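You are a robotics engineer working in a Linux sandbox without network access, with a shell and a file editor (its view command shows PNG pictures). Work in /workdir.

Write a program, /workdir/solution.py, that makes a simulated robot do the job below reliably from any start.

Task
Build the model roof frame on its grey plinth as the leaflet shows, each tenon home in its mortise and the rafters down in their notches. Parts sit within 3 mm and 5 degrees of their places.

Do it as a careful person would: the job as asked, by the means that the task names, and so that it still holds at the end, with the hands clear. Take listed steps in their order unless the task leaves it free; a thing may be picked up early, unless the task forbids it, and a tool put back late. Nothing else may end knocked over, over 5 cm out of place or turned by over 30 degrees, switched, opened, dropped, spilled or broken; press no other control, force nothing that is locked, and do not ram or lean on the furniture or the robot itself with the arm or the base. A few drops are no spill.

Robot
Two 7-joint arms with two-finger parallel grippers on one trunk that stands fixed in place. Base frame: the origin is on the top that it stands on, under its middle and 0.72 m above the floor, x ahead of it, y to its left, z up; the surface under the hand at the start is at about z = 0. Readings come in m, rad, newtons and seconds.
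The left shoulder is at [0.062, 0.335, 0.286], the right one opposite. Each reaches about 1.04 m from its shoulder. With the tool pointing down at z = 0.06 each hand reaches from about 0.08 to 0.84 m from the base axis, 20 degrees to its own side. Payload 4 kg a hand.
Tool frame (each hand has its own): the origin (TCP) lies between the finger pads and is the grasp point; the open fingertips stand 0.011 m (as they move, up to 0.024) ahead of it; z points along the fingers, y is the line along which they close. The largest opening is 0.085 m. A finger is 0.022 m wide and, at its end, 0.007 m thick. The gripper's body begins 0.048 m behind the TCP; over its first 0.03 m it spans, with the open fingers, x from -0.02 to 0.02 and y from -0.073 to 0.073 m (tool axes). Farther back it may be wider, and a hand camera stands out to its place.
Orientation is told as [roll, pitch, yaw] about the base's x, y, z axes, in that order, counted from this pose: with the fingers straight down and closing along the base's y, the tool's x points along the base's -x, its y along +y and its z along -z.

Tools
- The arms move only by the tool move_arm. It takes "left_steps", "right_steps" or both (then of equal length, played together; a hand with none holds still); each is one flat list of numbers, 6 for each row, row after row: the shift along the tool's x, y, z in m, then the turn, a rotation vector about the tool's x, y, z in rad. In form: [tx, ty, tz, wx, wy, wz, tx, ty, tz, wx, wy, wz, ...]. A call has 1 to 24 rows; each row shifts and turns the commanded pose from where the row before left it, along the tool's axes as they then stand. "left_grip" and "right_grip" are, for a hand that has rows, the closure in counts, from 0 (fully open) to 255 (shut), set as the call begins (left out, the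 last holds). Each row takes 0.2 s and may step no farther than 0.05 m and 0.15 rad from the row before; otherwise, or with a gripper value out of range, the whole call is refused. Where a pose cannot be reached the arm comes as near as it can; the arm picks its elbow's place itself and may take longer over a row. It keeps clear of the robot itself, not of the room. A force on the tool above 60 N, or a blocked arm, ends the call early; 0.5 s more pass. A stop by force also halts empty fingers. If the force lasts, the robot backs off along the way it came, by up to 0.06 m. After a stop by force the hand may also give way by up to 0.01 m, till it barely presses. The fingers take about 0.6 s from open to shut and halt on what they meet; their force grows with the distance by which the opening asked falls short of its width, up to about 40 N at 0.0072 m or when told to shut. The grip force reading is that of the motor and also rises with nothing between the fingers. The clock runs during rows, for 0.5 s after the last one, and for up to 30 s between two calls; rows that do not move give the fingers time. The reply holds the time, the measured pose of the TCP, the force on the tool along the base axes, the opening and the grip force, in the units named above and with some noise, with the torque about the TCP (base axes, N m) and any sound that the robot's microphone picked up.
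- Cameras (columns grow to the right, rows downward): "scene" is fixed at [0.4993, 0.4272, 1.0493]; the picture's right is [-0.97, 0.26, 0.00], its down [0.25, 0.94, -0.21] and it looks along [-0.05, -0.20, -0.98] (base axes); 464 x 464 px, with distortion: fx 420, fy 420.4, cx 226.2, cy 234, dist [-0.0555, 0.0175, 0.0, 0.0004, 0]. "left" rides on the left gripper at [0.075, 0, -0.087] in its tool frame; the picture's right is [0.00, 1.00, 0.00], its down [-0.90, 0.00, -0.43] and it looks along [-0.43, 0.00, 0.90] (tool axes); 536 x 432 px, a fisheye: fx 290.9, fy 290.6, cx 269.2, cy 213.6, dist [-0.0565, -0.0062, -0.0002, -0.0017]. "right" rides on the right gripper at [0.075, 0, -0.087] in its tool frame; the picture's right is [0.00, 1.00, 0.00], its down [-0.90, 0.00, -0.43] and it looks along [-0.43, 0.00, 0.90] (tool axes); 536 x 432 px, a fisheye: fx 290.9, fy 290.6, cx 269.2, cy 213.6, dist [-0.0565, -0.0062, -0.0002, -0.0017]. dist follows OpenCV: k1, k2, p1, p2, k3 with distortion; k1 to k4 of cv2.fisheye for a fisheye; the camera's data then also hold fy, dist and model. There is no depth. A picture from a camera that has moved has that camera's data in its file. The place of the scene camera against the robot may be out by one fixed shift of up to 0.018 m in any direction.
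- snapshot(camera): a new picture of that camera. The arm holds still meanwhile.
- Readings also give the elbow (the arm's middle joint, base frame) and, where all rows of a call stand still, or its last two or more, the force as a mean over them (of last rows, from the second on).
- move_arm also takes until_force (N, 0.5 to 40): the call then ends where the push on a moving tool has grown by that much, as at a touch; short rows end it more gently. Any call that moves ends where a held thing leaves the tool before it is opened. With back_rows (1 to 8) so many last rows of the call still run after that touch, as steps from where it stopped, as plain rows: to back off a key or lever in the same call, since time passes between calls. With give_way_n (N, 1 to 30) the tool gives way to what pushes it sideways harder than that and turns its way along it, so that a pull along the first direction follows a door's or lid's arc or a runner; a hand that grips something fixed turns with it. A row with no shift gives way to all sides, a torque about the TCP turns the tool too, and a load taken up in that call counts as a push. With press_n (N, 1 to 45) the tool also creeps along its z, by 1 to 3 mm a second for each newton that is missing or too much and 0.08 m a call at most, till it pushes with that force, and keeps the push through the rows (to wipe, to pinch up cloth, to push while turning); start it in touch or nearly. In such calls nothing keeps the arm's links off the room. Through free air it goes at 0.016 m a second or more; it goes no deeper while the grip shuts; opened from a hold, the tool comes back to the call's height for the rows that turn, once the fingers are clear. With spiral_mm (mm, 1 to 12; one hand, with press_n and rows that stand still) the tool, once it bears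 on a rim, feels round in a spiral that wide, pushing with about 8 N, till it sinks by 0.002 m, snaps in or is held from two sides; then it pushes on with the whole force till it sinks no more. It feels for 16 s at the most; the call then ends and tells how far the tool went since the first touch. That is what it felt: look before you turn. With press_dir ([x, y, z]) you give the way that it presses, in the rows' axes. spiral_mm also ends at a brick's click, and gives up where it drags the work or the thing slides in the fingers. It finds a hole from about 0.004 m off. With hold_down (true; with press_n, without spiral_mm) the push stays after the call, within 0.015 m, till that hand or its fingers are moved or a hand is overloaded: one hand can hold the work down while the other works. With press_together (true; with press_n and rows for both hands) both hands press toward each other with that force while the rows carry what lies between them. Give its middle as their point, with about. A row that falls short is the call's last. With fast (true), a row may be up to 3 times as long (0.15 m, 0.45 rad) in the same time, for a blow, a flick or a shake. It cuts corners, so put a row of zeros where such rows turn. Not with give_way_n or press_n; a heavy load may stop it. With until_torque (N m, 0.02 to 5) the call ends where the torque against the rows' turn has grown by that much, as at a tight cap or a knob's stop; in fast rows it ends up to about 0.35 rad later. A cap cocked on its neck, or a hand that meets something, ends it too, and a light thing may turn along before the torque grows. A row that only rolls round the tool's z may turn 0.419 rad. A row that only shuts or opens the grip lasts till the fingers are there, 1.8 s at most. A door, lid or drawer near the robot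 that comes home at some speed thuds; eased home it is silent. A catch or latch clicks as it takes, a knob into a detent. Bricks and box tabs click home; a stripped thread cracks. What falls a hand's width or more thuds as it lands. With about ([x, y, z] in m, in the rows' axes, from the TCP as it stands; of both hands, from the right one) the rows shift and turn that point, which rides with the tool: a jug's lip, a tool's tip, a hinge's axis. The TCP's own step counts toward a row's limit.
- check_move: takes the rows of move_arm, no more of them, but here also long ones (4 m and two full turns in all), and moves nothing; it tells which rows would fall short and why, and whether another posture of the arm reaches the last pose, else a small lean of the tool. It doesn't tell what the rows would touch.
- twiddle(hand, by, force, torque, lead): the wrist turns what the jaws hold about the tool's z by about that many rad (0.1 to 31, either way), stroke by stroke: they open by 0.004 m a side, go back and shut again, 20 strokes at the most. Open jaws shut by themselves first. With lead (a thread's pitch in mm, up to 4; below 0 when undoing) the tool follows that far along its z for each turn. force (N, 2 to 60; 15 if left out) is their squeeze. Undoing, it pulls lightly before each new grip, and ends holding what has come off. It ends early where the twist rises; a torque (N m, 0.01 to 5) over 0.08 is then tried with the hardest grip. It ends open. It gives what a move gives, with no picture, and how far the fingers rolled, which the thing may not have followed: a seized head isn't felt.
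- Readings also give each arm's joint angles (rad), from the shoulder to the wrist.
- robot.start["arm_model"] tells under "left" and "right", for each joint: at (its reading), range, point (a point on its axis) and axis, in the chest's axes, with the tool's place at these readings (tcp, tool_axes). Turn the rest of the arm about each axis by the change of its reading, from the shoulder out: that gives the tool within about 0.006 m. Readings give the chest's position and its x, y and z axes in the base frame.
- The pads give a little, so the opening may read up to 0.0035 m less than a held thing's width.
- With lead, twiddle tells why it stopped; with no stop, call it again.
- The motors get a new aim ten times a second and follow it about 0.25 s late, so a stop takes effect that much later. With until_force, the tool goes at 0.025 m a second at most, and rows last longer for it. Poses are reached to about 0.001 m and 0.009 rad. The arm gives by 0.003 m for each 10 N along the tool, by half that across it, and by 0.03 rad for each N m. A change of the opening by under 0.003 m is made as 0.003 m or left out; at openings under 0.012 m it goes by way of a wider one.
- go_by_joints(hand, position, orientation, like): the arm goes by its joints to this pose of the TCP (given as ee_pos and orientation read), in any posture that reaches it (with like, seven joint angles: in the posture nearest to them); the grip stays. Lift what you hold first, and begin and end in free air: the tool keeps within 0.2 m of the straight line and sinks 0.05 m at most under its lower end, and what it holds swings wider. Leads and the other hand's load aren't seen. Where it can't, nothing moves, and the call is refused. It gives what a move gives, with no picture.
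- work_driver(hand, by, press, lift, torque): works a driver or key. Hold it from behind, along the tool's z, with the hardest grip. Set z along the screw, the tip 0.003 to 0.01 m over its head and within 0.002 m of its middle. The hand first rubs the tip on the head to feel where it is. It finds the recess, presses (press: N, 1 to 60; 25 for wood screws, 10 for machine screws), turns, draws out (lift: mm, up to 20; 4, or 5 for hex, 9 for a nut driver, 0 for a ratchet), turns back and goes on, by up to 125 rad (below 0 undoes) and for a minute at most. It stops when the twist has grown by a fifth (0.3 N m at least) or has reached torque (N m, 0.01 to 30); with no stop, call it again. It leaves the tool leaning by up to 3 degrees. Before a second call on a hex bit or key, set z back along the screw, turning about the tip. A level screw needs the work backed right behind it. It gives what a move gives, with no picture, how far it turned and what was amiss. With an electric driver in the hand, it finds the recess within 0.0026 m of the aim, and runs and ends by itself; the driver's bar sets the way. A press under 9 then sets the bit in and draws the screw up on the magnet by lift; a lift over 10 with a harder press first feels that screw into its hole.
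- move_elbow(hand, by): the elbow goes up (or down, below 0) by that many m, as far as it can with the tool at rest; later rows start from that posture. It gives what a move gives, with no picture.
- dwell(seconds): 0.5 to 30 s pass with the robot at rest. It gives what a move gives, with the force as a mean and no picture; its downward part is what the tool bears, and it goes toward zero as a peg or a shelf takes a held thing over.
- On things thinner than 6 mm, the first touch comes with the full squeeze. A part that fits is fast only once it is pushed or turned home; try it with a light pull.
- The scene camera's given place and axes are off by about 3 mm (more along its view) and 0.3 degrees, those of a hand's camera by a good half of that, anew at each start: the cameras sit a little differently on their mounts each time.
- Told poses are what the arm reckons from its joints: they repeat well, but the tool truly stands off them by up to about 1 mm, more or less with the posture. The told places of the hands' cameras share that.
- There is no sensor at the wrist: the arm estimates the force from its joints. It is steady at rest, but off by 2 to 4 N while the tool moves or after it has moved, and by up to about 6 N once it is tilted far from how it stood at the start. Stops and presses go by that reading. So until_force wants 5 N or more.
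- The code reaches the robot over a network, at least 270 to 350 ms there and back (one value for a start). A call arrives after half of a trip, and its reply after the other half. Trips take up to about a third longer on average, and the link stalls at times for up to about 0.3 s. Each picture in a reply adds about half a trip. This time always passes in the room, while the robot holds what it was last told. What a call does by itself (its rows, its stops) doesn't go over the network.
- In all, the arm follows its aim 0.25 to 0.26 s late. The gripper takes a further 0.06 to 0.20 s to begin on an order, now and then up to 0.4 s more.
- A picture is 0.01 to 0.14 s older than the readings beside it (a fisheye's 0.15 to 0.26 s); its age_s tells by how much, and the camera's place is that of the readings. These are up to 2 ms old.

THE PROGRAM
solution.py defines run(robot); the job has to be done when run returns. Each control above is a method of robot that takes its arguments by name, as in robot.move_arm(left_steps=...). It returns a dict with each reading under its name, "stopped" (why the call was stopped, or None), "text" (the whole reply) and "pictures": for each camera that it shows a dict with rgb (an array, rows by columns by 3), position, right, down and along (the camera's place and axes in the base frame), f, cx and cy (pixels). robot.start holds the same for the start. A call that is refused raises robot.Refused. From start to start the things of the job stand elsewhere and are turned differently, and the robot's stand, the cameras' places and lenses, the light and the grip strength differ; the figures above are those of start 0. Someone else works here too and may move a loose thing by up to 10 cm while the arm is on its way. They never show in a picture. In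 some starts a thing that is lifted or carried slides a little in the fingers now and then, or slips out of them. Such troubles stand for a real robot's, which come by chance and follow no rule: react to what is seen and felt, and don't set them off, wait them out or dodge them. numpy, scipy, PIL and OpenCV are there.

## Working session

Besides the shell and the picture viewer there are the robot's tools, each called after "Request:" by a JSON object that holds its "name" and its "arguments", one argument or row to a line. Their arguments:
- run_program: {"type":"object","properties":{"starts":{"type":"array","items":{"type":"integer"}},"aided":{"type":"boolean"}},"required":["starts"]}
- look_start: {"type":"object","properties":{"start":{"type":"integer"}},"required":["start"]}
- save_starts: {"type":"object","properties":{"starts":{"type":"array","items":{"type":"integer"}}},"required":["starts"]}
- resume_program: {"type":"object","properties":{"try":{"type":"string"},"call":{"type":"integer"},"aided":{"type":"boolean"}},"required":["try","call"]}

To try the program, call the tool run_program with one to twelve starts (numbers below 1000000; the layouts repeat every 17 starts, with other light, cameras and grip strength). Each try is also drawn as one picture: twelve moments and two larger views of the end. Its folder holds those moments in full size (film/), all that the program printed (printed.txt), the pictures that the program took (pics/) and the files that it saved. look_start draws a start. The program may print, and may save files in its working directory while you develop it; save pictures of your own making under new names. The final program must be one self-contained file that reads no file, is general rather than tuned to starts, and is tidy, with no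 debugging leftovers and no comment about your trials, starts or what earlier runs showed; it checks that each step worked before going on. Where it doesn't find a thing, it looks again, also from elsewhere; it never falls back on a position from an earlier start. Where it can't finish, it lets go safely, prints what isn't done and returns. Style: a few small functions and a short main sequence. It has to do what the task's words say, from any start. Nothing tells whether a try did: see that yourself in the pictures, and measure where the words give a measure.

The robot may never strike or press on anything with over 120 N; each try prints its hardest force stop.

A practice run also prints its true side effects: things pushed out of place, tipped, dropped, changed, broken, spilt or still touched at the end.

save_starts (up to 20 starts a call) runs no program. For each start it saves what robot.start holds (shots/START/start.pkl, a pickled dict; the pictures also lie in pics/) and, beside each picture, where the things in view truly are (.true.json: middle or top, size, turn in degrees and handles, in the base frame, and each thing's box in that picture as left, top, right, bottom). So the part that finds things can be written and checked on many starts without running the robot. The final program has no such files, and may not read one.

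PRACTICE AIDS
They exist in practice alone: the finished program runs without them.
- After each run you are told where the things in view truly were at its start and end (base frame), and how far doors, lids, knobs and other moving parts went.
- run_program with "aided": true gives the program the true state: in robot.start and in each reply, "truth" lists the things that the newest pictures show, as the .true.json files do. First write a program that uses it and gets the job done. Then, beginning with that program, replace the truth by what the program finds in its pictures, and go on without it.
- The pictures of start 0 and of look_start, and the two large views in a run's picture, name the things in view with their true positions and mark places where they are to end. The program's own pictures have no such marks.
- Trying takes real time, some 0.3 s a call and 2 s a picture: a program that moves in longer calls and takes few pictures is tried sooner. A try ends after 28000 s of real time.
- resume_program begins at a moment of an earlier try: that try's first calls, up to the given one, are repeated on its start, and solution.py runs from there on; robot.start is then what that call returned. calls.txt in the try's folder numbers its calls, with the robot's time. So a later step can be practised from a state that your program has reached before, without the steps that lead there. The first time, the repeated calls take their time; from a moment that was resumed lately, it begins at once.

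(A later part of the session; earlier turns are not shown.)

View /workdir/v.png

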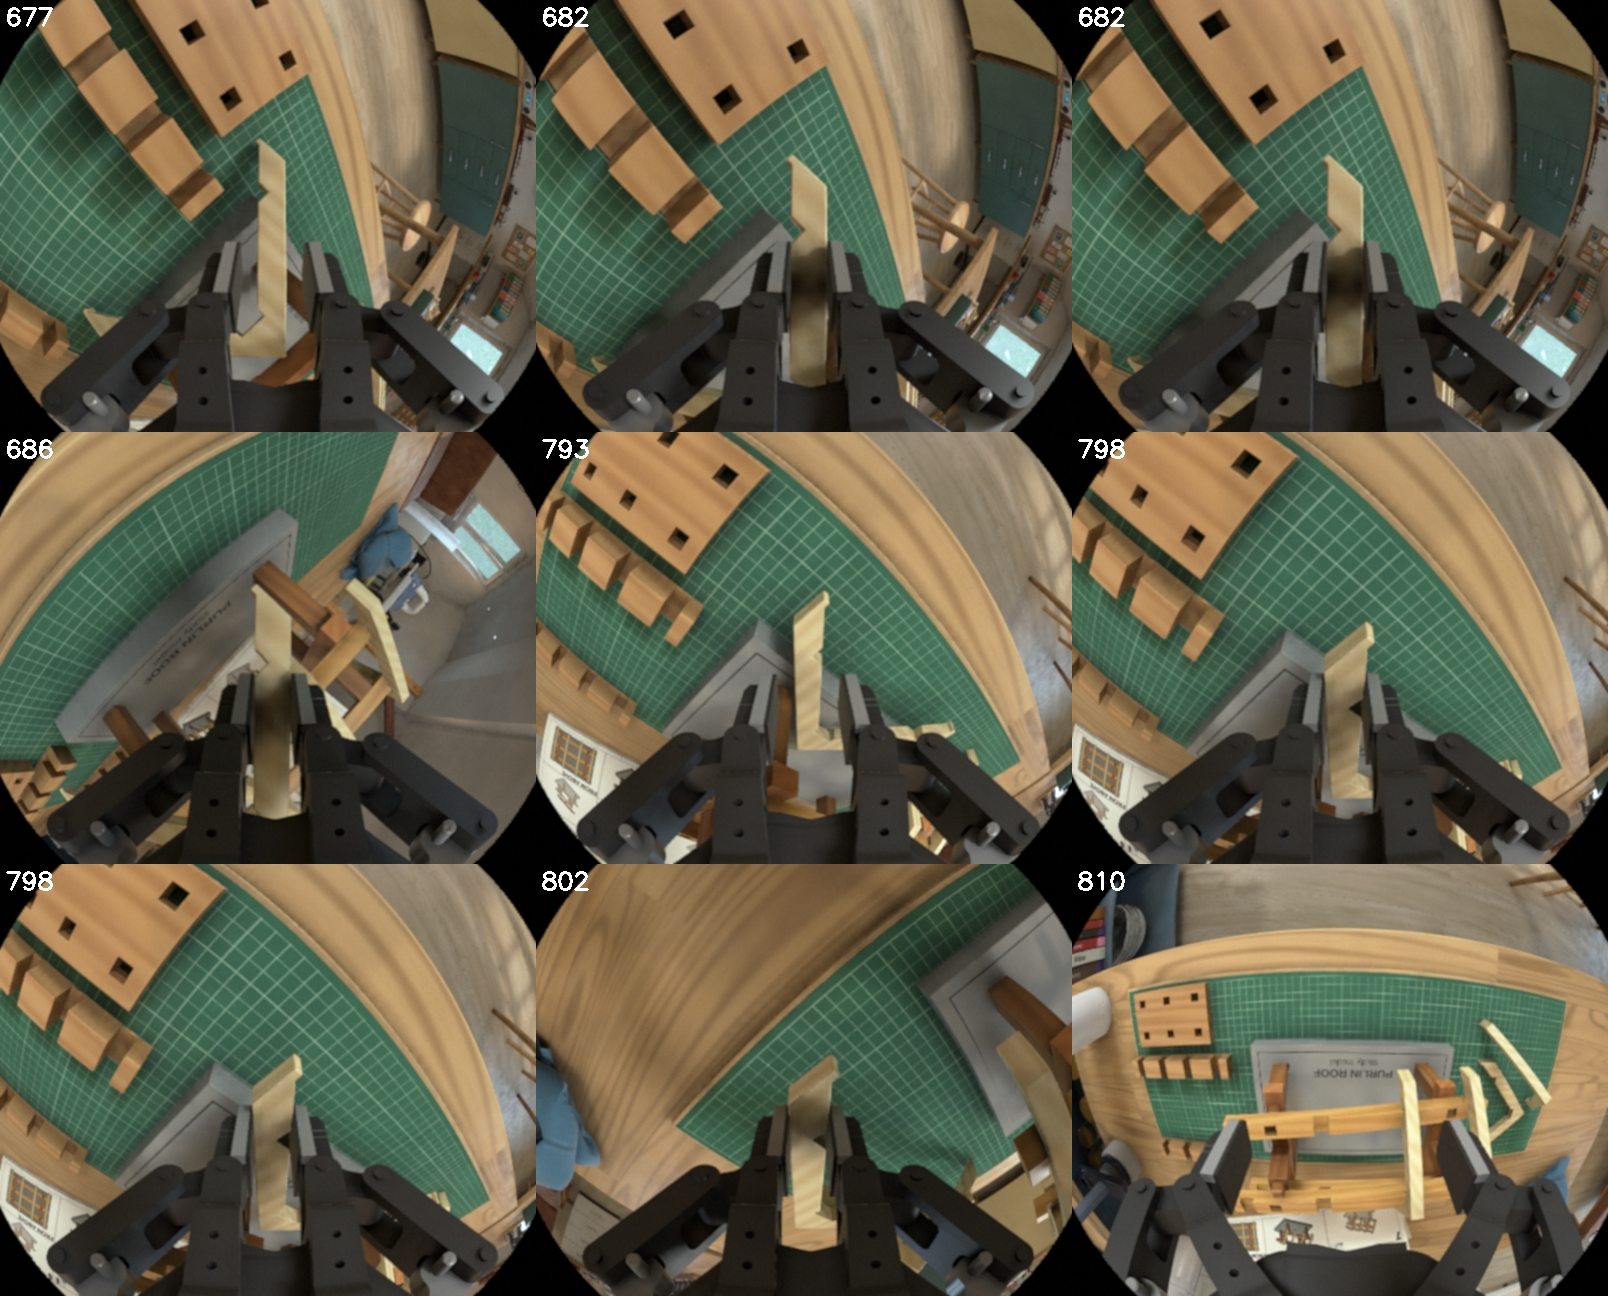

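```bash
cd /workdir; ls; wc -l src/*; cmp solution.py keep_final3.py && echo same
```

```text
__pycache__
b.sh
base.py
cal0.pkl
chk.py
dev.py
devhook.py
drops.pkl
e1.py
e2.py
e3.py
e4.py
e5.py
e6.py
e7.py
e8.py
ed.py
first_025_start100.pkl
first_025_start101.pkl
first_025_start102.pkl
first_025_start103.pkl
hunt.py
keep_013.py
keep_final1.py
keep_final2.py
keep_final3.py
mk.sh
o46a.txt
o46b.txt
o49a.txt
o49b.txt
o49c.txt
o49p.txt
o49r.txt
o49t.txt
o54.txt
o54a.txt
o54b.txt
o59a.txt
o59b.txt
o62a.txt
o62b.txt
o63a.txt
o63b.txt
pics
pv.py
pv2.py
runs
shots
solution.py
src
src_bak14
src_bak15
src_bak18
src_bak25
src_bak26
src_bak27
src_bak28
src_bak29
src_bak30
src_bak31
start0
t1.py
t10.py
t11.py
t12.py
t13.py
t14.py
t15.py
t16.py
t17.py
t18.py
t19.py
t2.py
t20.py
t21.py
t22.py
t23.py
t24.py
t25.py
t26.py
t27.py
t28.py
t29.py
t3.py
t30.py
t31.py
t32.py
t33.py
t34.py
t35.py
t36.py
t37.py
t38.py
t39.py
t4.py
t40.py
t41.py
t42.py
t43.py
t44.py
t45.py
t46.py
t47.py
t48.py
t49.py
t5.py
t50.py
t51.py
t52.py
t53.py
t54.py
t55.py
t56.py
t56a.py
t57.py
t58.py
t59.py
t6.py
t60.py
t61.py
t64.py
t65.py
t7.py
t8.py
t9.py
tab.py
tr.py
tt.py
unw_tail.py
unw_tail2.py
v
v.png
vlib.py
x1.py
   66 src/a_head.py
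  139 src/b_shapes.py
  180 src/c_vision.py
  141 src/d_arm.py
  416 src/e_find.py
  205 src/f_plan.py
  489 src/g_job.py
   30 src/h_main.py
 1666 total
same
```

```bash
cd /workdir; cat src/g_job.py; cat src/h_main.py
```

```text
# ---------------------------------------------------------------- the work

COUNTS = {RAFTER: 4, LONG: 4, PURLIN: 3, TIE: 2, SHORT: 2}
SURE = .7
SURVEY = [(-120, 125, 175, -90), (-205, 10, 190, -90), (10, 20, 190, -90), (200, 0, 170, -90),
          (180, -10, 170, -260), (-20, 10, 190, -260), (-170, 50, 200, -180), (-160, -40, 175, -135)]


class Job:
    """What is known of the table, and the moves that build the frame."""

    def __init__(self, robot):
        self.robot, self.arm, self.steps = robot, Arm(robot, 'left'), leaflet()
        self.mat = self.mat_size = self.plinth = self.held = self.first_hold = None
        self.loose, self.built, self.holders, self.wanted, self.moved = [], {}, [], [], []
        self.tours = self.set_downs = self.tries = self.doubt = self.fresh = 0
        table, behind = box((500, 0, -53), (2000, 2000, 100)), box((-200, 0, 200), (480, 1000, 400))
        self.scenery = [table, behind, box((*self.arm.shoulder[:2], 150), (130, 130, 420))]

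    @property
    def parts(self):
        return [part for part in (self.plinth, *self.built.values(), *self.loose, self.held) if part]

    @property
    def to_do(self):
        return [step for step in self.steps if step not in self.built]

    def place_of(self, step):
        return self.plinth.T @ step.pose

    def is_on_top(self, step):
        return not any(step in other.carriers for other in self.built)

    # ------------------------------------------------------------ moving

    def room(self, without=None):
        """Everything the hand could touch, with table and mat counted 3 mm low."""
        solid = [b for part in self.parts if part is not without and not part.held for b in part.boxes()]
        return Body(solid + self.holders, self.scenery)

    def hand(self):
        """The hand as one solid, and its load, which counts as hanging lower too while its pose is in doubt."""
        opening, load = self.arm.opening, self.held.boxes() if self.held else []
        between = box((0, 0, fingertip(opening) - 40), (22, opening, 80))
        return Body(hand_boxes(opening) + [between] + load + placed(shift(*-self.doubt * self.arm.aim[2, :3]), load))

    def go(self, *poses, **options):
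        """Moves the tool; any stop but a touch that was asked for is trouble."""
        stop = self.arm.move(*poses, **options)
        if stop and 'as was asked' not in stop:
            raise Trouble(stop)
        return stop

    def clear_above(self, T):
        """The tool's pose T, raised until hand and load have room."""
        room, hand = self.room(), self.hand()
        poses = [self.arm.within_reach(shift(0, 0, lift) @ T) for lift in range(0, 150, 5)]
        return next((pose for pose in poses if room.gap_to(hand, pose) > 12), poses[-1])

    def way_up(self, T):
        """The nearest pose beside T from which hand and load can rise without catching on anything."""
        room, hand = self.room(), self.hand()
        least = min(room.gap_to(hand, T), 4) - 1
        asides = [shift(mm * np.cos(a), mm * np.sin(a)) @ T for mm in (12, 25, 45) for a in np.arange(8) * np.pi / 4]
        for pose in map(self.arm.within_reach, [T, T @ shift(0, 0, -35)] + asides if least > -2.5 else []):
            column = [self.arm.within_reach(shift(0, 0, lift) @ pose) for lift in range(8, 170, 8)]
            if all(room.gap_to(hand, on_way) > least for on_way in self.arm.between(T, pose, 8) + column):
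                if norm(gap(T, pose)) > 5: print('  way up', show(T), show(pose))  # dbg
                return pose
        return T

    def travel(self, goal):
        """Goes up, across at the least height that clears everything, and down."""
        arm, room, hand = self.arm, self.room(), self.hand()
        arm.raise_elbow()
        start, end = self.way_up(arm.aim), self.way_up(goal)
        for height in np.arange(min(start[2, 3], end[2, 3]), 420, 15):
            A, B = (arm.within_reach(shift(0, 0, max(0, height - T[2, 3])) @ T) for T in (start, end))
            margin = 6 if norm(gap(A, B) * (1, 1, 1, 200, 200, 200)) < 100 else 25
            if all(room.gap_to(hand, arm.within_reach(T)) > margin for T in [A, B] + arm.between(A, B, 15)):
                return self.go(start, A, A, *map(arm.within_reach, arm.between(A, B)), B, end, goal)
        raise Trouble('no free way')

    # ------------------------------------------------------------ looking

    def locate_mat(self):
        picture = self.robot.snapshot(camera='scene')['pictures']['scene']
        view = View(picture, np.eye(4), Frame(camera_pose(picture)))
        found = find_mat(view)
        if found is None or found[1] < 300:
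            raise Trouble('the mat is not in view')
        self.mat, self.mat_size = found[0], np.array(found[1:])
        self.scenery += placed(self.mat, [box((0, 0, -8), (*self.mat_size, 10))])
        self.scenery += find_leaflet(view, self.mat, self.mat_size[1])

    def fit_plinth(self, views, guess):
        """The plinth near the guessed pose, or None. The first fit also calibrates the camera."""
        plinth, camera = Part(PLINTH, guess), {} if self.plinth else {self.arm.mount: spread(3, .5)}
        cover = [Part(part.shape, guess @ inv(self.plinth.T) @ part.T) for part in self.built.values()]
        cover += [self.held] * bool(self.held)
        rough = {plinth: spread((8, 8, .3), (.3, .3, 3)), **camera}
        fine = {plinth: spread((5, 5, .2), (.1, .1, 2)), **camera, **{view: spread(.5, .1) for view in views}}
        adjust(views, [plinth], rough, cover, (10, 8, 6, 5, 4, 3, 2, 2))
        adjust(views, [plinth], fine, cover)
        return plinth if support(views, [plinth], cover)[0] > .5 else None

    def locate_plinth(self, views):
        """Finds the plinth where it was or where its colour shows; its grey sets the white balance."""
        guesses = ([self.plinth.T] if self.plinth else []) + list(find_plinth(views, self.mat) or [])[:1]
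        plinth = next(filter(None, (self.fit_plinth(views, guess) for guess in guesses)), None)
        if not plinth:
            raise Trouble('the plinth is not in view')
        for part in self.built.values():
            part.T = plinth.T @ inv(self.plinth.T) @ part.T
        if not self.plinth:
            patch = apply(plinth.T, ground_points((-60, 60, -40, 20), 10, 0)).reshape(-1, 3)
            self.arm.mount.white = np.median(np.vstack([view.sample(view.project(patch)) for view in views]), 0)
        self.plinth = plinth

    def tour(self):
        """Pictures of the whole table, from other places each time."""
        if self.mat is None:
            self.locate_mat()
        top = max([122] + [apply(part.T, part.shape.points)[:, 2].max() for part in self.built.values()])
        top += self.hand().points[:, 2].max() + 30
        aside = min(self.tours, 1) * 30 * np.array([np.cos(2.4 * self.tours), np.sin(2.4 * self.tours)])
        self.tours += 1
        if self.arm.stuck:
            self.arm.move(self.way_up(self.arm.aim))
            self.arm.unwind()
        start, views = self.way_up(self.arm.aim) if self.plinth else self.arm.aim, []
        self.go(start, self.arm.within_reach(shift(0, 0, max(0, top + 20 - start[2, 3])) @ start))
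        for x, y, z, yaw in SURVEY:
            self.arm.raise_elbow()
            x, y = (aside + (x, y)) * (1, .4 if self.held else 1)
            goal = self.arm.within_reach(self.mat @ pointing_down(x, y, max(z, top), yaw))
            self.go(goal, opening=None if self.held else 85)
            views.append(self.arm.look())
        return views

    def missing(self, shape):
        return COUNTS[shape] - sum(part.shape is shape for part in self.parts)

    def search(self, before, levels):
        """Tours the table and finds its parts, asking less of their match at each level while any is missing."""
        views = self.tour()
        self.locate_plinth(views)
        self.review(views)
        tops = [TopView(view) for view in views]
        usual = usual_places(tops, self.plinth.T, {shape: self.missing(shape) for shape in COUNTS})
        for least, shape in itertools.product(levels, COUNTS):
            if self.missing(shape):
                guesses = [part.T for part in before if part.shape is shape] + usual[shape]
                if least < SURE:
                    guesses += Swarm(tops, shape, self.parts).peaks(16) + astride(self.plinth.T) * (shape is RAFTER)
                self.loose += find_parts(views, shape, guesses, self.missing(shape), self.parts, least)
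        print('survey', STATE['n'], len(self.built), ' '.join('%s(%d,%d,%d,t%d)' % (p.shape.name[0] + '%.2f' % p.trust, *p.T[:3, 3], round(np.degrees(np.arccos(p.T[2, 2])))) for p in self.loose))  # dbg

    def survey(self):
        """Finds the plinth, what stands built on it, and the loose parts, looking twice if any is missing."""
        before, self.loose, self.fresh = self.loose, [], True
        self.search(before, (SURE, .63))
        if any(map(self.missing, COUNTS)):
            self.search(before, (SURE, .63, .5))
        self.holders = self.holders or [b for part in self.loose for b in holder_boxes(part)]

    def review(self, views):
        """Strikes the topmost parts that are no longer home off the built ones, and adds any that are."""
        ready = [step for step in self.steps if all(c is None or c in self.built for c in step.carriers)]
        for step in ready[::-1]:
            if self.is_on_top(step):
                part = self.built.pop(step, None) or Part(step.shape, self.place_of(step))
                if self.missing(step.shape) and self.is_seated(step, part, best_views(views, part.T)):
                    self.built[step] = part

    def measure(self, views, spreads=None):
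        """Fits the views to the plinth and what is built, and any given parts ({part: spread}) to the views."""
        free = {**{view: spread(.6, .06) for view in views}, **(spreads or {})}
        adjust(views, list(dict.fromkeys([self.plinth, *self.built.values(), *(spreads or {})])), free, self.parts)

    def is_seated(self, step, part, views):
        """Whether the pictures show the part at home in the step's place."""
        adjust(views, [part], {part: spread(1.2, 1.5)}, self.parts)
        mm, degrees = misfit(part, self.place_of(step))
        share = support(views, [part], self.parts)[0]
        print('  seated %s %.2f' % (part.shape.name, share), deg(gap(nearest_equal(part.shape, self.place_of(step), part.T), part.T)))  # dbg
        place = nearest_equal(part.shape, self.place_of(step), part.T)
        part.T = place @ twist(gap(place, part.T) * (1, 1, 0, 0, 0, 1))
        return share > .55 and mm < 2.5 and degrees < 4.8

    def feel(self, view):
        """Updates the held part's pose in the fingers from a picture; returns whether the picture shows it so."""
        part, before = self.held, self.held.T
        if self.arm.opening < 5:
            raise Trouble('the %s is not in the fingers' % part.shape.name)
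        expected = held_hits(view, part, self.parts)[1]

        def fit_from(T, mm=3., degrees=4.):
            part.T = T
            adjust([view], [part], {part: in_fingers(T, mm, degrees)}, self.parts)
            found, count = held_hits(view, part, self.parts)
            change = [norm(gap(inv(old), inv(part.T)) * (1, 1, 1, 57, 57, 57)) for old in (before, self.first_hold)]
            return np.mean(found / (np.maximum(count, expected) + 1)) - min(change[0], change[1] + 1, 6) / 40, part.T

        fits = [fit_from(before, .3, .4), fit_from(self.first_hold, .3, .4), fit_from(before)]
        for aside in (0, -6, 6, -12, 12):
            fits += [fit_from(shift(aside, 0, slid + 12) @ turn(Y, tipped) @ shift(0, 0, -12) @ self.first_hold)
                     for slid in (0, 3, 6, 10, 14, -5) for tipped in (0, -4, 4, -10, 10)]
            share, part.T = max(fits, key=lambda fit: fit[0])
            if share > .45:
                break
        if share < .62 or norm(deg(gap(inv(before), inv(part.T)))) > .8: print('    feel', STATE['n'], np.array([share] + [f[0] for f in fits[:3]]), deg(gap(inv(before), inv(part.T))))  # dbg
        known = share > .42 and not (part.shape in POSTS and self.arm.opening < 14)
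        part.T, self.doubt = (part.T, 0) if known else (self.first_hold, 45)
        return known

    def watch_load(self):
        """A picture that shows how the part lies in the fingers."""
        view = self.arm.look()
        if not self.feel(view):
            raise Trouble('the %s has slid in the fingers' % self.held.shape.name)
        return view

    # ------------------------------------------------------------ planning

    def awkwardness(self, room, hand, poses, ease=0):
        """Cost of tool poses by their reach and their room; inf if one is past the limits, eased so much."""
        if not all(T[2, 2] < -.33 + ease / 25 and self.arm.reaches(T, ease) for T in poses):
            return np.inf
        space = min(room.gap_to(hand, T) for T in poses)
        span, *_, roll = self.arm.posture(poses[0])
        cost = 2 * max(0, 5 - space) + 10 * max(0, 1.5 - space) + max(0, abs(roll) - 110) / 10 + max(0, 320 - span) / 12
        return np.inf if space < 1.5 - ease else cost

    def free_spots(self, part, T):
        """Room and frame of some free spots for a part resting so: on the mat or, for a long post, on the plinth."""
        heights = height_map(placed(self.mat, [box((0, 0, -5), (*self.mat_size, 10))]) + self.room(part).solids)
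        spots, chosen, dice = [], {}, np.random.default_rng(self.tours + self.set_downs)
        for ground in [self.mat] + [self.plinth.T] * (part.shape is LONG):
            room = 2 * cv2.distanceTransform(np.uint8(abs(heights - ground[2, 3]) < 2), cv2.DIST_L2, 3)
            yaws = Rotation.from_rotvec(Z * dice.integers(8, size=(9000, 1)) * np.pi / 4)
            frames = ground @ batch(yaws, dice.uniform(-1, 1, (9000, 3)) * (300, 140, 0))
            i, j = cells(np.insert(apply(T, part.shape.points[::4]), 3, 1, axis=1) @ frames.transpose(0, 2, 1)).T
            spots += [(min(space, 45), frame) for space, frame in zip(room[j, i].min(0), frames)
                      if space > 12 and 250 < norm(frame[:2, 3] - self.arm.shoulder[:2]) < 780]
        for space, frame in sorted(spots, key=lambda spot: -spot[0] * dice.uniform(.6, 1)):
            chosen.setdefault((*frame[:2, 3] // 35, round(heading(frame))), (space, frame))
        return list(chosen.values())[:60]

    def rests(self, part):
        """Cost and pose for setting a part down: best where it is handy to grip anew, and away from the wanted ones."""
        room, hand, rests = self.room(part), body_of_hand(24), []
        wanted = np.reshape([other.T[:2, 3] for other in self.wanted if other is not part], (-1, 2))
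        for cost, lay in lays(part):
            T = resting(part.shape, lay, 0)
            tools = useful_grasps(Part(part.shape, fallen(part.shape, T)))
            for space, spot in self.free_spots(part, T):
                unhandy = np.mean([self.awkwardness(room, hand, [tool, tool @ shift(0, 0, -50)], -1) > 20
                                   for tool in spot @ tools])
                crowding = (180 - norm(spot[:2, 3] - wanted)).max(initial=0)
                total = cost + 70 * unhandy ** 4 + crowding / 4 - space / 3
                rests += [(total, pose) for pose in equals(part.shape, spot @ T)]
        return rests

    def places(self, step):
        return [(0, T) for T in equals(step.shape, self.place_of(step))]

    def destination(self, goals, hold, width, room):
        """Cost and choice of the goal to which a part held so is best brought."""
        hand, ease = body_of_hand(round(width) + 3), 3 * bool(self.held)
        return cheapest(goals, lambda T: self.awkwardness(room, hand, [T @ hold, shift(0, 0, 45) @ T @ hold], ease))

    def plan(self, part, options, goals, ease):
        """The best of the grasps with which a part can be taken and brought to one of the goals, or None."""
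        here, room, body, onward = self.room(), self.room(part), Body(part.shape.boxes), {}

        def sweep(T):
            """Cost of what the part shoves as it turns to the pose T; it may not touch anything that stands tall."""
            poses = [part.T @ twist(share * gap(part.T, T)) for share in (.33, .67, 1)]
            low, high = (min(room.gap_to(body, shift(0, 0, z) @ pose) for pose in poses) for z in (0, 25))
            return np.inf if high < -2 else 4 * max(0, -low)

        def surcharge(reach, hold, width, slack):
            T, hand, key = part.T @ reach, body_of_hand(round(width + slack)), hold.tobytes()
            cost = self.awkwardness(here, hand, [T, T @ shift(0, 0, -20), T @ shift(0, 0, -50)], ease)
            if cost < np.inf and reach is not hold:
                cost += sweep(T @ inv(hold))
            if cost < np.inf and key not in onward:
                onward[key] = self.destination(goals, hold, width if reach is hold else 18, room)[0]
            return cost + onward.get(key, 0)

        return cheapest([(*option, slack) for option in options for slack in (12, 5.5)], surcharge)[1]

    def is_astray(self, part):
        return (abs(apply(inv(self.plinth.T), part.T[:3, 3])[:2]) < PLINTH.high[:2]).all()

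    def in_the_way(self, first):
        """The parts that may keep the hand from the wanted ones, nearest first; over the plinth, built ones too."""
        def nearness(part):
            core = apply(part.T, part.shape.core)
            return min([distance(core, other.boxes()).min() for other in self.wanted], default=np.inf)

        apart = {part: nearness(part) for part in self.loose if part not in first + self.moved}
        if any(map(self.is_astray, self.wanted)):
            apart |= {self.built[step]: 60 for step in self.steps[::-1] if step in self.built and self.is_on_top(step)}
        return sorted([part for part in apart if apart[part] < 140], key=apart.get)

    def choose(self, step):
        """The next part to take, and its grasp: one astray on the plinth, one for the step, or one in their way."""
        def turn_of(part):
            stands = part.shape in POSTS and abs(part.T[2, 2]) > .9
            return stands, abs(norm(part.T[:2, 3] - self.arm.shoulder[:2]) - 400)

        fitting = [part for part in self.loose if part.shape is step.shape]
        first = sorted(list(filter(self.is_astray, self.loose)) or fitting, key=turn_of)
        self.wanted = [part for part in first if part.trust > .66]
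        for part, ease in [(part, 0) for part in first + self.in_the_way(first)] + [(part, 3) for part in self.wanted]:
            options, is_due = list(grasps(part)), part in first and part in fitting
            firm = [option for option in options if is_due and is_firm(part.shape, *option[1:3])]
            choice = self.plan(part, firm, self.places(step), ease) or self.plan(part, options, self.rests(part), ease)
            if choice:
                return part, choice
        raise Trouble('no %s that can be taken' % step.shape.name)

    # ------------------------------------------------------------ handling

    def approach(self, step):
        """Hovers over a part until the picture shows it where the grasp was planned."""
        for _ in range(4):
            part, (_, reach, hold, width, slack) = self.choose(step)
            print('  pick', show(part.T), 'cost %.1f' % _, show(reach @ turn(Y, 180)), round(width), slack)  # dbg
            self.go(self.arm.aim, opening=width + slack)
            self.travel(part.T @ reach @ shift(0, 0, -50))
            before = part.T
            share, part.T = refit(self.arm.look(), part, [other for other in self.parts if other is not part])
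            print('  hover %.2f' % share, deg(gap(before, part.T)))  # dbg
            if share < (.48 if self.fresh or part.shape not in BEAMS and abs(part.T[2, 2]) > .9 else .75):
                break
            if max(misfit(part, before)) < 3 and self.arm.reaches(part.T @ reach, 4):
                return part, reach, hold, width
        raise Trouble('the %s is not where it was seen' % part.shape.name)

    def pick(self, step):
        part, reach, hold, width = self.approach(step)
        pose, self.fresh = part.T @ reach, False
        self.go(pose @ shift(0, 0, -22))
        if self.go(pose, until_force=18) and norm(gap(self.arm.told, pose)[:3]) > 4:
            raise Trouble('the fingers met something')
        self.go(pose, opening=0)
        self.held = Part(part.shape, twist(gap(self.arm.told, pose) * (1, 0, 1, 0, 1, 0)) @ inv(hold), held=True)
        self.first_hold, self.doubt = self.held.T, 0
        self.tries = 2 if part in self.loose and is_firm(part.shape, reach, hold) else 0
        self.loose = [other for other in self.loose if other is not part]
        self.built = {done: other for done, other in self.built.items() if other is not part}
        print('  gripped', self.arm.opening, deg(gap(self.arm.told, pose)), self.arm.force)  # dbg
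        self.go(self.arm.within_reach(shift(0, 0, 25) @ pose), step=12)
        if not 7 < self.arm.opening < width + 2.7:
            raise Trouble('the grasp missed')

    def release(self, by):
        """Lets go of the part and draws the fingers back."""
        self.go(self.arm.aim, opening=self.arm.opening + by)
        self.held, back = None, self.arm.aim @ shift(0, 0, -25)
        self.go(back, self.arm.within_reach(shift(0, 0, 30) @ back), step=15)

    def set_down(self, T):
        """Lowers the held part onto the mat at the pose T and lets go."""
        part = Part(self.held.shape, fallen(self.held.shape, T))
        self.travel(shift(0, 0, 15 + self.doubt) @ T @ inv(self.held.T))
        self.feel(self.arm.look())
        self.go(shift(0, 0, -1.5) @ T @ inv(self.held.T), until_force=8)
        print('  down', deg(gap(T, self.arm.told @ self.held.T)), self.arm.force)  # dbg
        self.release(4 if part.shape in BEAMS and misfit(part, T)[1] > 10 or self.arm.opening > 30 else 9)
        self.loose.append(part)
        self.moved.append(part)
        self.set_downs += 1
        print('  lies', show(self.loose[-1].T))  # dbg
        if self.doubt:
            raise Trouble('it is not known how the %s lies' % part.shape.name)

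    def mouths(self, step, hover):
        """Where the step's joints are now, from pictures taken beside them."""
        carriers = [self.built[carrier] for carrier in step.carriers if carrier]
        views = []
        for side in (-1, 1) * (len(carriers) > 1):
            self.travel(self.clear_above(hover @ shift(-45, 35 * side, -10)))
            views.append(self.watch_load())
        if views:
            self.measure(views, {part: spread((.4, .4, .02), (.08, .08, 1)) for part in carriers})
            print('  carriers', ['%.2f/%d' % support(views, [part], self.parts) for part in carriers])  # dbg
            seen = [support(views, [part], self.parts) for part in carriers]
            if any(share < .4 and count > 20 for share, count in seen):
                raise Trouble('the frame is not as it was built')
        mouths = apply(self.plinth.T, step.mouths)
        for i, carrier in enumerate(step.carriers):
            if carrier:
                T = self.built[carrier].T
                mouths[i, :2] = apply(T @ inv(nearest_equal(carrier.shape, self.place_of(carrier), T)), mouths[i])[:2]
        if carriers: print('  mouths', (apply(inv(self.plinth.T), mouths) - step.mouths)[:, :2].ravel())  # dbg
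        return mouths

    def fit(self, step, place):
        """Feels the held part into its joints, one after the other, and pushes it home; returns its pose."""
        hover = shift(0, 0, step.depth + 14) @ place
        mouths = self.mouths(step, hover @ inv(self.held.T))
        ends = apply(self.plinth.T, step.mouths) - step.depth * Z
        self.travel(hover @ inv(self.held.T))
        inside, pushes = np.zeros(len(mouths), bool), 0
        for attempt in range(25):
            view = self.watch_load()
            self.measure([view])
            pose = view.T @ self.held.T
            offsets = apply(pose @ inv(place), ends) - mouths
            heights = offsets[:, 2]
            inside = heights < np.where(inside, -1.5, -2.6)
            print('   ', STATE['n'], (offsets @ self.plinth.T[:3, :3]).ravel(), 'F', self.arm.force, 'err', deg(gap(self.arm.aim, self.arm.told))[:3], 'view', gap(view.told, view.T)[:3], '%.2f' % support([view], [self.plinth, *self.built.values()], self.parts)[0])  # dbg
            if support([view], [self.plinth, *self.built.values()], self.parts)[0] < .35:
                raise Trouble('the frame is not where it was')
            if pushes and heights.max() < 1 + .4 * pushes - step.depth:
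                return pose

            def tool(heights, exact, aside=np.zeros(3)):
                wanted = mouths + np.outer(heights, Z) + np.outer(~inside, aside)
                return view.told @ inv(view.T) @ aligned(place, ends, wanted, exact) @ inv(self.held.T)

            if inside.all() and pushes < 5:
                level = np.ones(len(mouths))
                home = tool(level * (-step.depth - 2), inside)
                self.go(tool(level * heights.mean() - 1, inside), home, until_force=10)
                pushes += 1
                continue
            sought = ~inside if len(inside) != 2 else np.arange(2) == np.argmin(inside)
            if not sought.any():
                break
            aside = .25 * np.sqrt(attempt) * np.array([np.cos(2.4 * attempt), np.sin(2.4 * attempt), 0])
            over = np.where(inside, -6., 2.5)
            lifted = shift(0, 0, 3 * (heights.min() < 2 and not inside.any())) @ self.arm.told
            above, dipped = tool(over, sought, aside), tool(np.where(sought, -4.5, over), sought, aside)
            self.go(lifted, above, above, dipped, step=10)
            pushes = 0
        raise Trouble('the %s does not go in' % step.shape.name)

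    def build(self, step):
        """One go at a step: a part is fitted, or else laid down so that it can be gripped better."""
        if not self.held:
            self.pick(step)
        ready = self.feel(self.arm.look()) and self.tries and self.held.shape is step.shape
        held = inv(self.held.T), self.arm.opening, self.room()
        place = self.destination(self.places(step) if ready else [], *held)[1]
        if place is None:
            rest = self.destination(self.rests(self.held), *held)[1]
            if rest is None:
                raise Trouble('the %s cannot be brought anywhere as it is held' % self.held.shape.name)
            print('  rest %.1f' % rest[0], show(rest[1]), 'hold', show(inv(self.held.T) @ turn(Y, 180)))  # dbg
            return self.set_down(rest[1])
        print('  destination', show(place[1]), 'hold', show(inv(self.held.T) @ turn(Y, 180)))  # dbg
        self.tries -= 1
        part = Part(step.shape, self.fit(step, place[1]))
        self.release(9)
        view = self.arm.look()
        self.measure([view])
        if not self.is_seated(step, part, [view]):
            raise Trouble('the %s is not seated' % step.shape.name)
        self.built[step], self.moved = part, []

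    def recover(self):
        """Gets the hand clear after trouble and looks round anew, unless a badly held part has to go down first."""
        if self.held:
            self.arm.move(self.arm.aim, opening=0)
            if self.arm.opening < 5:
                self.held = None
        self.arm.move(self.arm.within_reach(shift(0, 0, 15) @ self.arm.aim))
        if self.held and not self.feel(self.arm.look()) and self.tries:
            self.tries = 0
        else:
            self.survey()

    def give_up(self):
        """Lays down whatever is still held, on the mat or else where it is, and takes the hand clear."""
        arm, self.tries = self.arm, 0
        if self.held:
            with contextlib.suppress(Trouble):
                self.build(self.steps[0])
        if self.held:
            arm.move(arm.within_reach(shift(0, 0, -arm.aim[2, 3]) @ arm.aim), until_force=8)
            arm.move(arm.aim, opening=arm.opening + 9)
        arm.move(arm.within_reach(shift(0, 0, 80) @ arm.aim))


def park(arm):
    """Takes the idle arm up and out of the way."""
    arm.move(shift(0, 0, 380 - arm.aim[2, 3]) @ arm.aim, pointing_down(300, -580, 420, -100))


def run(robot):
    job, surveyed, patience = Job(robot), False, 40
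    troubles = 0  # dbg
    if restore(job, job.steps): surveyed = not CFG.get('recover')  # dbg
    else:  # dbg
     park(Arm(robot, 'right'))
    while patience > 0 and (job.to_do or not surveyed):
        left = len(job.to_do)
        try:
            if surveyed:
                checkpoint(job, job.steps, job.to_do[0], troubles)  # dbg
                job.build(job.to_do[0])
                surveyed, patience = bool(job.to_do), patience - (len(job.to_do) >= left)
            else:
                job.recover()
                surveyed = True
        except (Trouble, robot.Refused) as trouble:
            print('Trouble:', trouble)
            troubles += 1  # dbg
            checkpoint(job, job.steps, (job.to_do or job.steps)[0], troubles)  # dbg
            surveyed, patience = False, patience - 2
    if patience > 0:
        return print('The frame is built.')
    job.give_up()
    print('Not done:', ', '.join(step.shape.name for step in job.to_do) or 'the last check')
```

```bash
cd /workdir; sed -n 335,450p runs/040_start66/debug.txt | cut -c1-260; sed -n 660,700p runs/040_start66/calls.txt | cut -c1-200
```

```text
  gripped 12.200000000000001 [ 0.47  0.49 -0.48  0.18  0.15  0.13] [-1.  -1.1  0.2]
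    feel 630 [0.86 0.72 0.72 0.86] [ 1.18 -0.21  0.8  -0.14 -0.15  0.02]
  destination [464.9 175.6 150.3] [ -0.   -0.3 -90.8] hold [-0.7 -0.2 61.7] [ 0.1 -0.3 -0. ]
    feel 633 [0.84 0.73 0.52 0.69] [-0.14 -0.11 -3.81 -0.04  0.18 -0.08]
  carriers ['0.91/342', '0.99/205', '0.83/322']
  mouths [-0.07 -0.61  0.67 -0.64  0.41 -1.19]
    637 [-0.35  0.54 13.98 -1.09  0.56 13.8  -0.85  1.2  13.89] F [-0.8 -0.5  0.9] err [-0.38 -0.07 -0.19] view [ 0.78 -0.36  0.4 ] 0.81
    639 [ 0.01 -0.76 -4.49  0.24 -0.74 -4.38  0.04 -0.24 -4.43] F [-0.8 -0.2  0.7] err [-0.28 -0.08 -0.05] view [ 0.65 -0.25  0.39] 0.78
    641 [ 0.24 -1.   -6.21  0.35 -0.98 -6.18  0.17 -0.44 -6.19] F [-1.5  0.2  4.8] err [-0.6   0.6  -2.06] view [ 0.63 -0.74  0.59] 0.76
  seated rafter pair 0.99 [ 1.76  0.66  0.28 -0.09  0.11 -0.36]
STEP 14 rafter pair call 644 clock 1420.0 real 2955
  pick [184.8 151.1  67.2] [ 0.2 -0.2 88.9] cost 0.0 [-0.  0. 63.] [ 0. -0.  0.] 12 12
  hover 0.98 [-0.38  0.37  0.15 -0.22  0.05  0.3 ]
  gripped 12.200000000000001 [ 0.3  -0.33  0.19  0.18  0.11  0.3 ] [ 0.  -0.5  0.3]
  destination [392.9 176.5 150.3] [ 0.   0.3 89.2] hold [ 0.4 -0.3 63. ] [ 0.2 -0.1  0. ]
  !! 654 1440.2 ['heard: thud', 'stopped in row 12 (left hand): the held thing left the tool; the commanded pose is now the measured one'] [15.  9. -3. 97.  0. 74. 73.] 0.0 [0.4087, 0.2165, 0.3051]
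Trouble: stopped in row 12 (left hand): the held thing left the tool; the commanded pose is now the measured one
STEP 14 rafter pair call 654 clock 1440.2 real 2987
  seated rafter pair 0.21 [-0.32 -0.   -0.46 -1.04  0.14  0.26]
  seated rafter pair 0.88 [ 1.98  0.93  0.63 -0.23  0.49 -0.38]
  seated rafter pair 0.87 [ 1.13  0.79  0.   -0.04  0.21 -0.35]
  seated rafter pair 0.91 [ 0.68 -0.41  0.54 -0.07 -0.29 -0.22]
survey 673 14 r0.82(375,196,58,t34)
STEP 14 rafter pair call 673 clock 1469.3 real 3056
  pick [375.5 196.5  58.8] [-33.6   0.1 -90.2] cost 28.4 [-47.1 -21.5  -2.7] [ 57.3 -32.8  49.9] 16 12
  hover 0.89 [ 0.22  0.12  0.2   0.   -0.25 -0.25]
  gripped 16.6 [ 0.14 -0.03  0.49 -0.11  0.34 -0.1 ] [-1.8 -0.4  1. ]
    feel 682 [0.34 0.34 0.34 0.32] [ 0.16 -0.5   0.31  0.25 -0.15 -0.3 ]
  rest 58.2 [466.1 302.4  64.6] [  0.    0.  179.4] hold [-46.8 -21.7  -2.4] [ 57.5 -33.   49.5]
    feel 686 [0.38 0.38 0.38 0.33] [-0.51 -0.39  0.4   0.3  -0.54 -0.12]
  down [-0.01 -0.3   0.85  0.23 -0.12 -0.11] [-2.  -1.   4.8]
  lies [466.1 302.4  64.6] [  0.    0.  179.4]
Trouble: it is not known how the rafter pair lies
STEP 14 rafter pair call 689 clock 1546.8 real 3177
  elbow 29.230715050387516 [ 37.  38.  53.  71. -30.  84. -77.]
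  elbow 9.33071505038754 [ 28.  34.  32.  70. -17.  81. -86.] [-0.49 -0.27 -0.42 -0.   -0.    0.15]
  seated rafter pair 0.23 [-0.71  0.16 -1.33 -0.15  0.2   0.82]
  seated rafter pair 0.26 [ 3.03  0.69 -1.33 -0.27  0.9  -0.38]
  seated rafter pair 0.79 [ 2.74  0.07  1.22 -0.46  0.86  0.29]
  seated rafter pair 0.84 [ 0.62 -0.08  0.55  0.11 -0.24  0.21]
survey 708 12 r0.94(467,283,62,t19) r0.84(464,168,159,t7)
  seated rafter pair 0.23 [-0.76  0.16 -1.43 -0.34 -0.2   0.3 ]
  seated rafter pair 0.21 [ 0.41 -0.59  0.28 -0.39 -0.17  0.7 ]
  seated rafter pair 0.80 [-2.55 -0.11  0.5   0.58 -0.76  0.31]
  seated rafter pair 0.86 [ 0.42 -0.07  0.12  0.46 -0.36  0.2 ]
survey 725 12 r0.94(467,283,62,t19) r0.84(464,168,159,t7) r0.83(545,171,151,t1)
STEP 12 rafter pair call 725 clock 1630.2 real 3335
  pick [464.3 168.7 159.3] [-6.5 -2.9 91.8] cost 0.0 [-0.  0. 63.] [ 0. -0.  0.] 12 12
  hover 0.98 [-0.01  0.46  0.03  0.09 -0.2   0.02]
  gripped 12.200000000000001 [0.06 0.25 0.19 0.16 0.11 0.17] [-1.   0.7  0.7]
  destination [544.9 174.4 150.3] [ 0.   0.2 89.2] hold [-0.3 -0.3 63. ] [ 0.3 -0.3 -0.3]
  carriers ['0.89/237', '0.88/381', '0.34/356']
Trouble: the frame is not as it was built
STEP 12 rafter pair call 737 clock 1682.0 real 3403
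  elbow 25.183913727058552 [ 51.  26.  66.  77. -24.  92. -77.]
  elbow 7.983913727058621 [ 40.  20.  44.  77. -14.  88. -86.] [ 0.22  0.42  0.5  -0.07 -0.11  0.19]
  seated rafter pair 0.29 [ 0.54 -0.3  -0.76 -0.31 -0.46 -0.18]
  seated rafter pair 0.18 [ 0.37 -0.56 -0.6   0.89  0.4   0.2 ]
  seated rafter pair 0.83 [-2.69 -0.18  0.55  0.35 -0.73  0.4 ]
  seated rafter pair 0.93 [ 0.79 -0.15 -0.07  0.28 -0.23  0.38]
survey 758 12 r0.80(545,171,151,t1) r0.93(473,254,37,t87)
STEP 12 rafter pair call 758 clock 1716.8 real 3514
    feel 759 [0.68 0.46 0.45 0.68] [ 1.39  0.31 -3.99  0.24 -0.34 -0.22]
  destination [545.  174.3 150.5] [ 0.   0.2 89.2] hold [-1.5 -0.2 66.7] [ 0.2 -0.7 -0.1]
    feel 761 [0.75 0.61 0.49 0.75] [-2.1  -0.07 -0.36 -0.02  0.51 -0.07]
  carriers ['0.89/237', '0.87/376', '0.38/357']
Trouble: the frame is not as it was built
STEP 12 rafter pair call 763 clock 1757.5 real 3587
  seated rafter pair 0.26 [-0.15  0.31 -1.42  1.1   1.46 -0.58]
  seated rafter pair 0.25 [-0.44  0.65 -0.8   0.17 -0.08  0.17]
  seated rafter pair 0.91 [-2.4  -0.04 -0.19  0.34 -0.66  0.51]
  seated rafter pair 0.83 [ 1.08 -0.14 -0.36  0.11 -0.21  0.29]
survey 783 13 r0.95(472,254,36,t89)
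STEP 13 rafter pair call 783 clock 1790.6 real 3663
  rest 47.3 [741.9 226.1  64.6] [  0.    0.  134.4] hold [-0.3 -0.2 68. ] [ 0.1 -0.1 -0. ]
  down [ 1.   -0.33  0.79 -0.08 -0.2  -0.11] [-2.   0.8  4.6]
  lies [741.9 226.1  64.6] [  0.    0.  134.4]
STEP 13 rafter pair call 789 clock 1811.5 real 3711
  pick [472.7 254.7  37. ] [88.7  0.5 -2.5] cost 41.6 [-72.2  21.5 -27.8] [-99.9 -44.1  14. ] 16 12
  hover 0.84 [ 0.84 -0.16  0.32  0.64  0.01  0.31]
  gripped 16.6 [ 0.35  0.12 -0.42 -0.15 -0.12 -0.04] [-0.1  0.   2.1]
    feel 798 [0.42 0.34 0.34 0.35] [ 1.2  -0.48 -0.22 -0.43 -2.75  0.35]
  rest 165.7 [737.5 146.   14.9] [90.   0.  89.4] hold [-71.9  21.2 -27.5] [-99.7 -44.2  13.8]
    feel 802 [0.4  0.29 0.29 0.34] [ 0.66 -0.1   1.21  0.36 -3.52 -0.06]
  down [ 0.62  1.04  1.05 -0.51 -0.03  0.35] [-1.   0.5  2.4]
  lies [737.5 146.   14.9] [90.   0.  89.4]
Trouble: it is not known how the rafter pair lies
STEP 13 rafter pair call 805 clock 1857.7 real 3789
  elbow 24.959133925473225 [ 45.  27.  61.  92. -24.  76. -70.]
  elbow 6.859133925473202 [ 32.  21.  39.  92. -14.  72. -80.] [-0.24 -0.12 -0.21 -0.07  0.04 -0.13]
  seated rafter pair 0.27 [ 0.04  0.73 -0.52  0.09 -0.75 -0.6 ]
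  seated rafter pair 0.15 [-0.19 -0.04 -0.38 -0.14 -0.02 -0.01]
  seated rafter pair 0.19 [-2.33  0.07 -0.81 -0.26  0.49  1.45]
  seated rafter pair 0.28 [ 0.43 -0.08 -0.04  0.21  0.21 -0.31]
  seated notched beam 0.20 [ 0.27 -0.44 -0.06 -1.24  0.63 -0.17]
  seated short post 0.25 [-1.21 -1.12  0.22  0.3   0.3  -0.28]
  seated short post 0.16 [ 0.64  1.02  0.23  0.6  -0.07 -0.59]
  seated notched beam 0.24 [-0.2   1.65  0.19  0.53 -0.07 -0.39]
  seated notched beam 0.26 [-0.74  1.18 -0.7   0.36  0.96  0.28]
  seated tie beam 0.20 [-0.69  0.37  0.24 -0.21 -0.98 -0.57]
  seated tie beam 0.23 [-0.43 -0.33 -0.31 -0.29  0.81 -0.78]
  seated long post 0.21 [ 0.2  -0.79 -0.54 -0.09  0.1   2.08]
  seated long post 0.18 [ 0.41 -0.15 -0.57 -0.23 -0.33  0.56]
  seated long post 0.16 [-0.66  0.22  0.17  0.57  0.5   0.84]
  seated long post 0.28 [ 0.41  0.31  0.54 -0.28  0.13 -2.77]
survey 825 0 r0.92(741,227,65,t0) r0.90(738,146,15,t90) r0.83(624,172,153,t5) r0.81(553,168,155,t4) n0.79(512,225,138,t7) n0.74(512,118,127,t1)
  elbow 23.118428051645992 [ 35.  28.  54. 105. -26.  60. -60.]
  elbow 8.118428051645992 [ 24.  24.  36. 105. -17.  56. -70.] [-0.37  0.4   0.15 -0.04  0.04  0.11]
Trouble: the plinth is not in view
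STEP 0 long post call 843 clock 1948.0 real 4039
  elbow 25.859850251673834 [ 46.  28.  59. 109. -28.  59. -66.]
  elbow 7.559850251673879 [ 33.  22.  37. 108. -16.  55. -78.] [-0.29  0.01  0.33  0.07 -0.03  0.06]
  seated long post 0.12 [ 0.3   0.22 -0.17 -0.08 -0.    0.58]
  seated long post 0.10 [ 0.15 -0.59 -0.25 -0.54 -0.1  -0.45]
  seated long post 0.14 [ 0.18 -1.26  0.13 -0.8  -0.22 -0.31]
  seated long post 0.20 [-0.68 -0.39  1.18  1.34  0.32 -0.43]
660 1451.2 s move_arm
661 1451.5 s snapshot
662 1453.6 s move_arm
663 1453.9 s snapshot
664 1455.7 s move_arm
665 1456.0 s snapshot
666 1461.3 s move_arm
667 1461.6 s snapshot
668 1463.4 s move_arm
669 1463.6 s snapshot
670 1466.8 s move_arm
671 1467.0 s snapshot
672 1469.3 s move_arm
673 1469.7 s snapshot
674 1501.4 s move_arm
675 1507.7 s move_arm
676 1511.8 s move_arm
677 1512.1 s snapshot
678 1513.2 s move_arm
679 1514.9 s move_arm
680 1516.4 s move_arm
681 1517.8 s move_arm
682 1518.1 s snapshot
683 1530.2 s move_arm
684 1535.9 s move_arm
685 1537.1 s move_arm
686 1537.4 s snapshot
687 1543.6 s move_arm
688 1545.2 s move_arm
689 1546.8 s move_arm
690 1547.8 s move_arm
691 1549.7 s move_arm
692 1552.5 s move_arm
693 1552.8 s snapshot
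694 1554.5 s move_arm
695 1554.8 s snapshot
696 1557.5 s move_arm
697 1557.8 s snapshot
698 1559.8 s move_elbow
699 1561.6 s move_arm
700 1561.8 s snapshot
```

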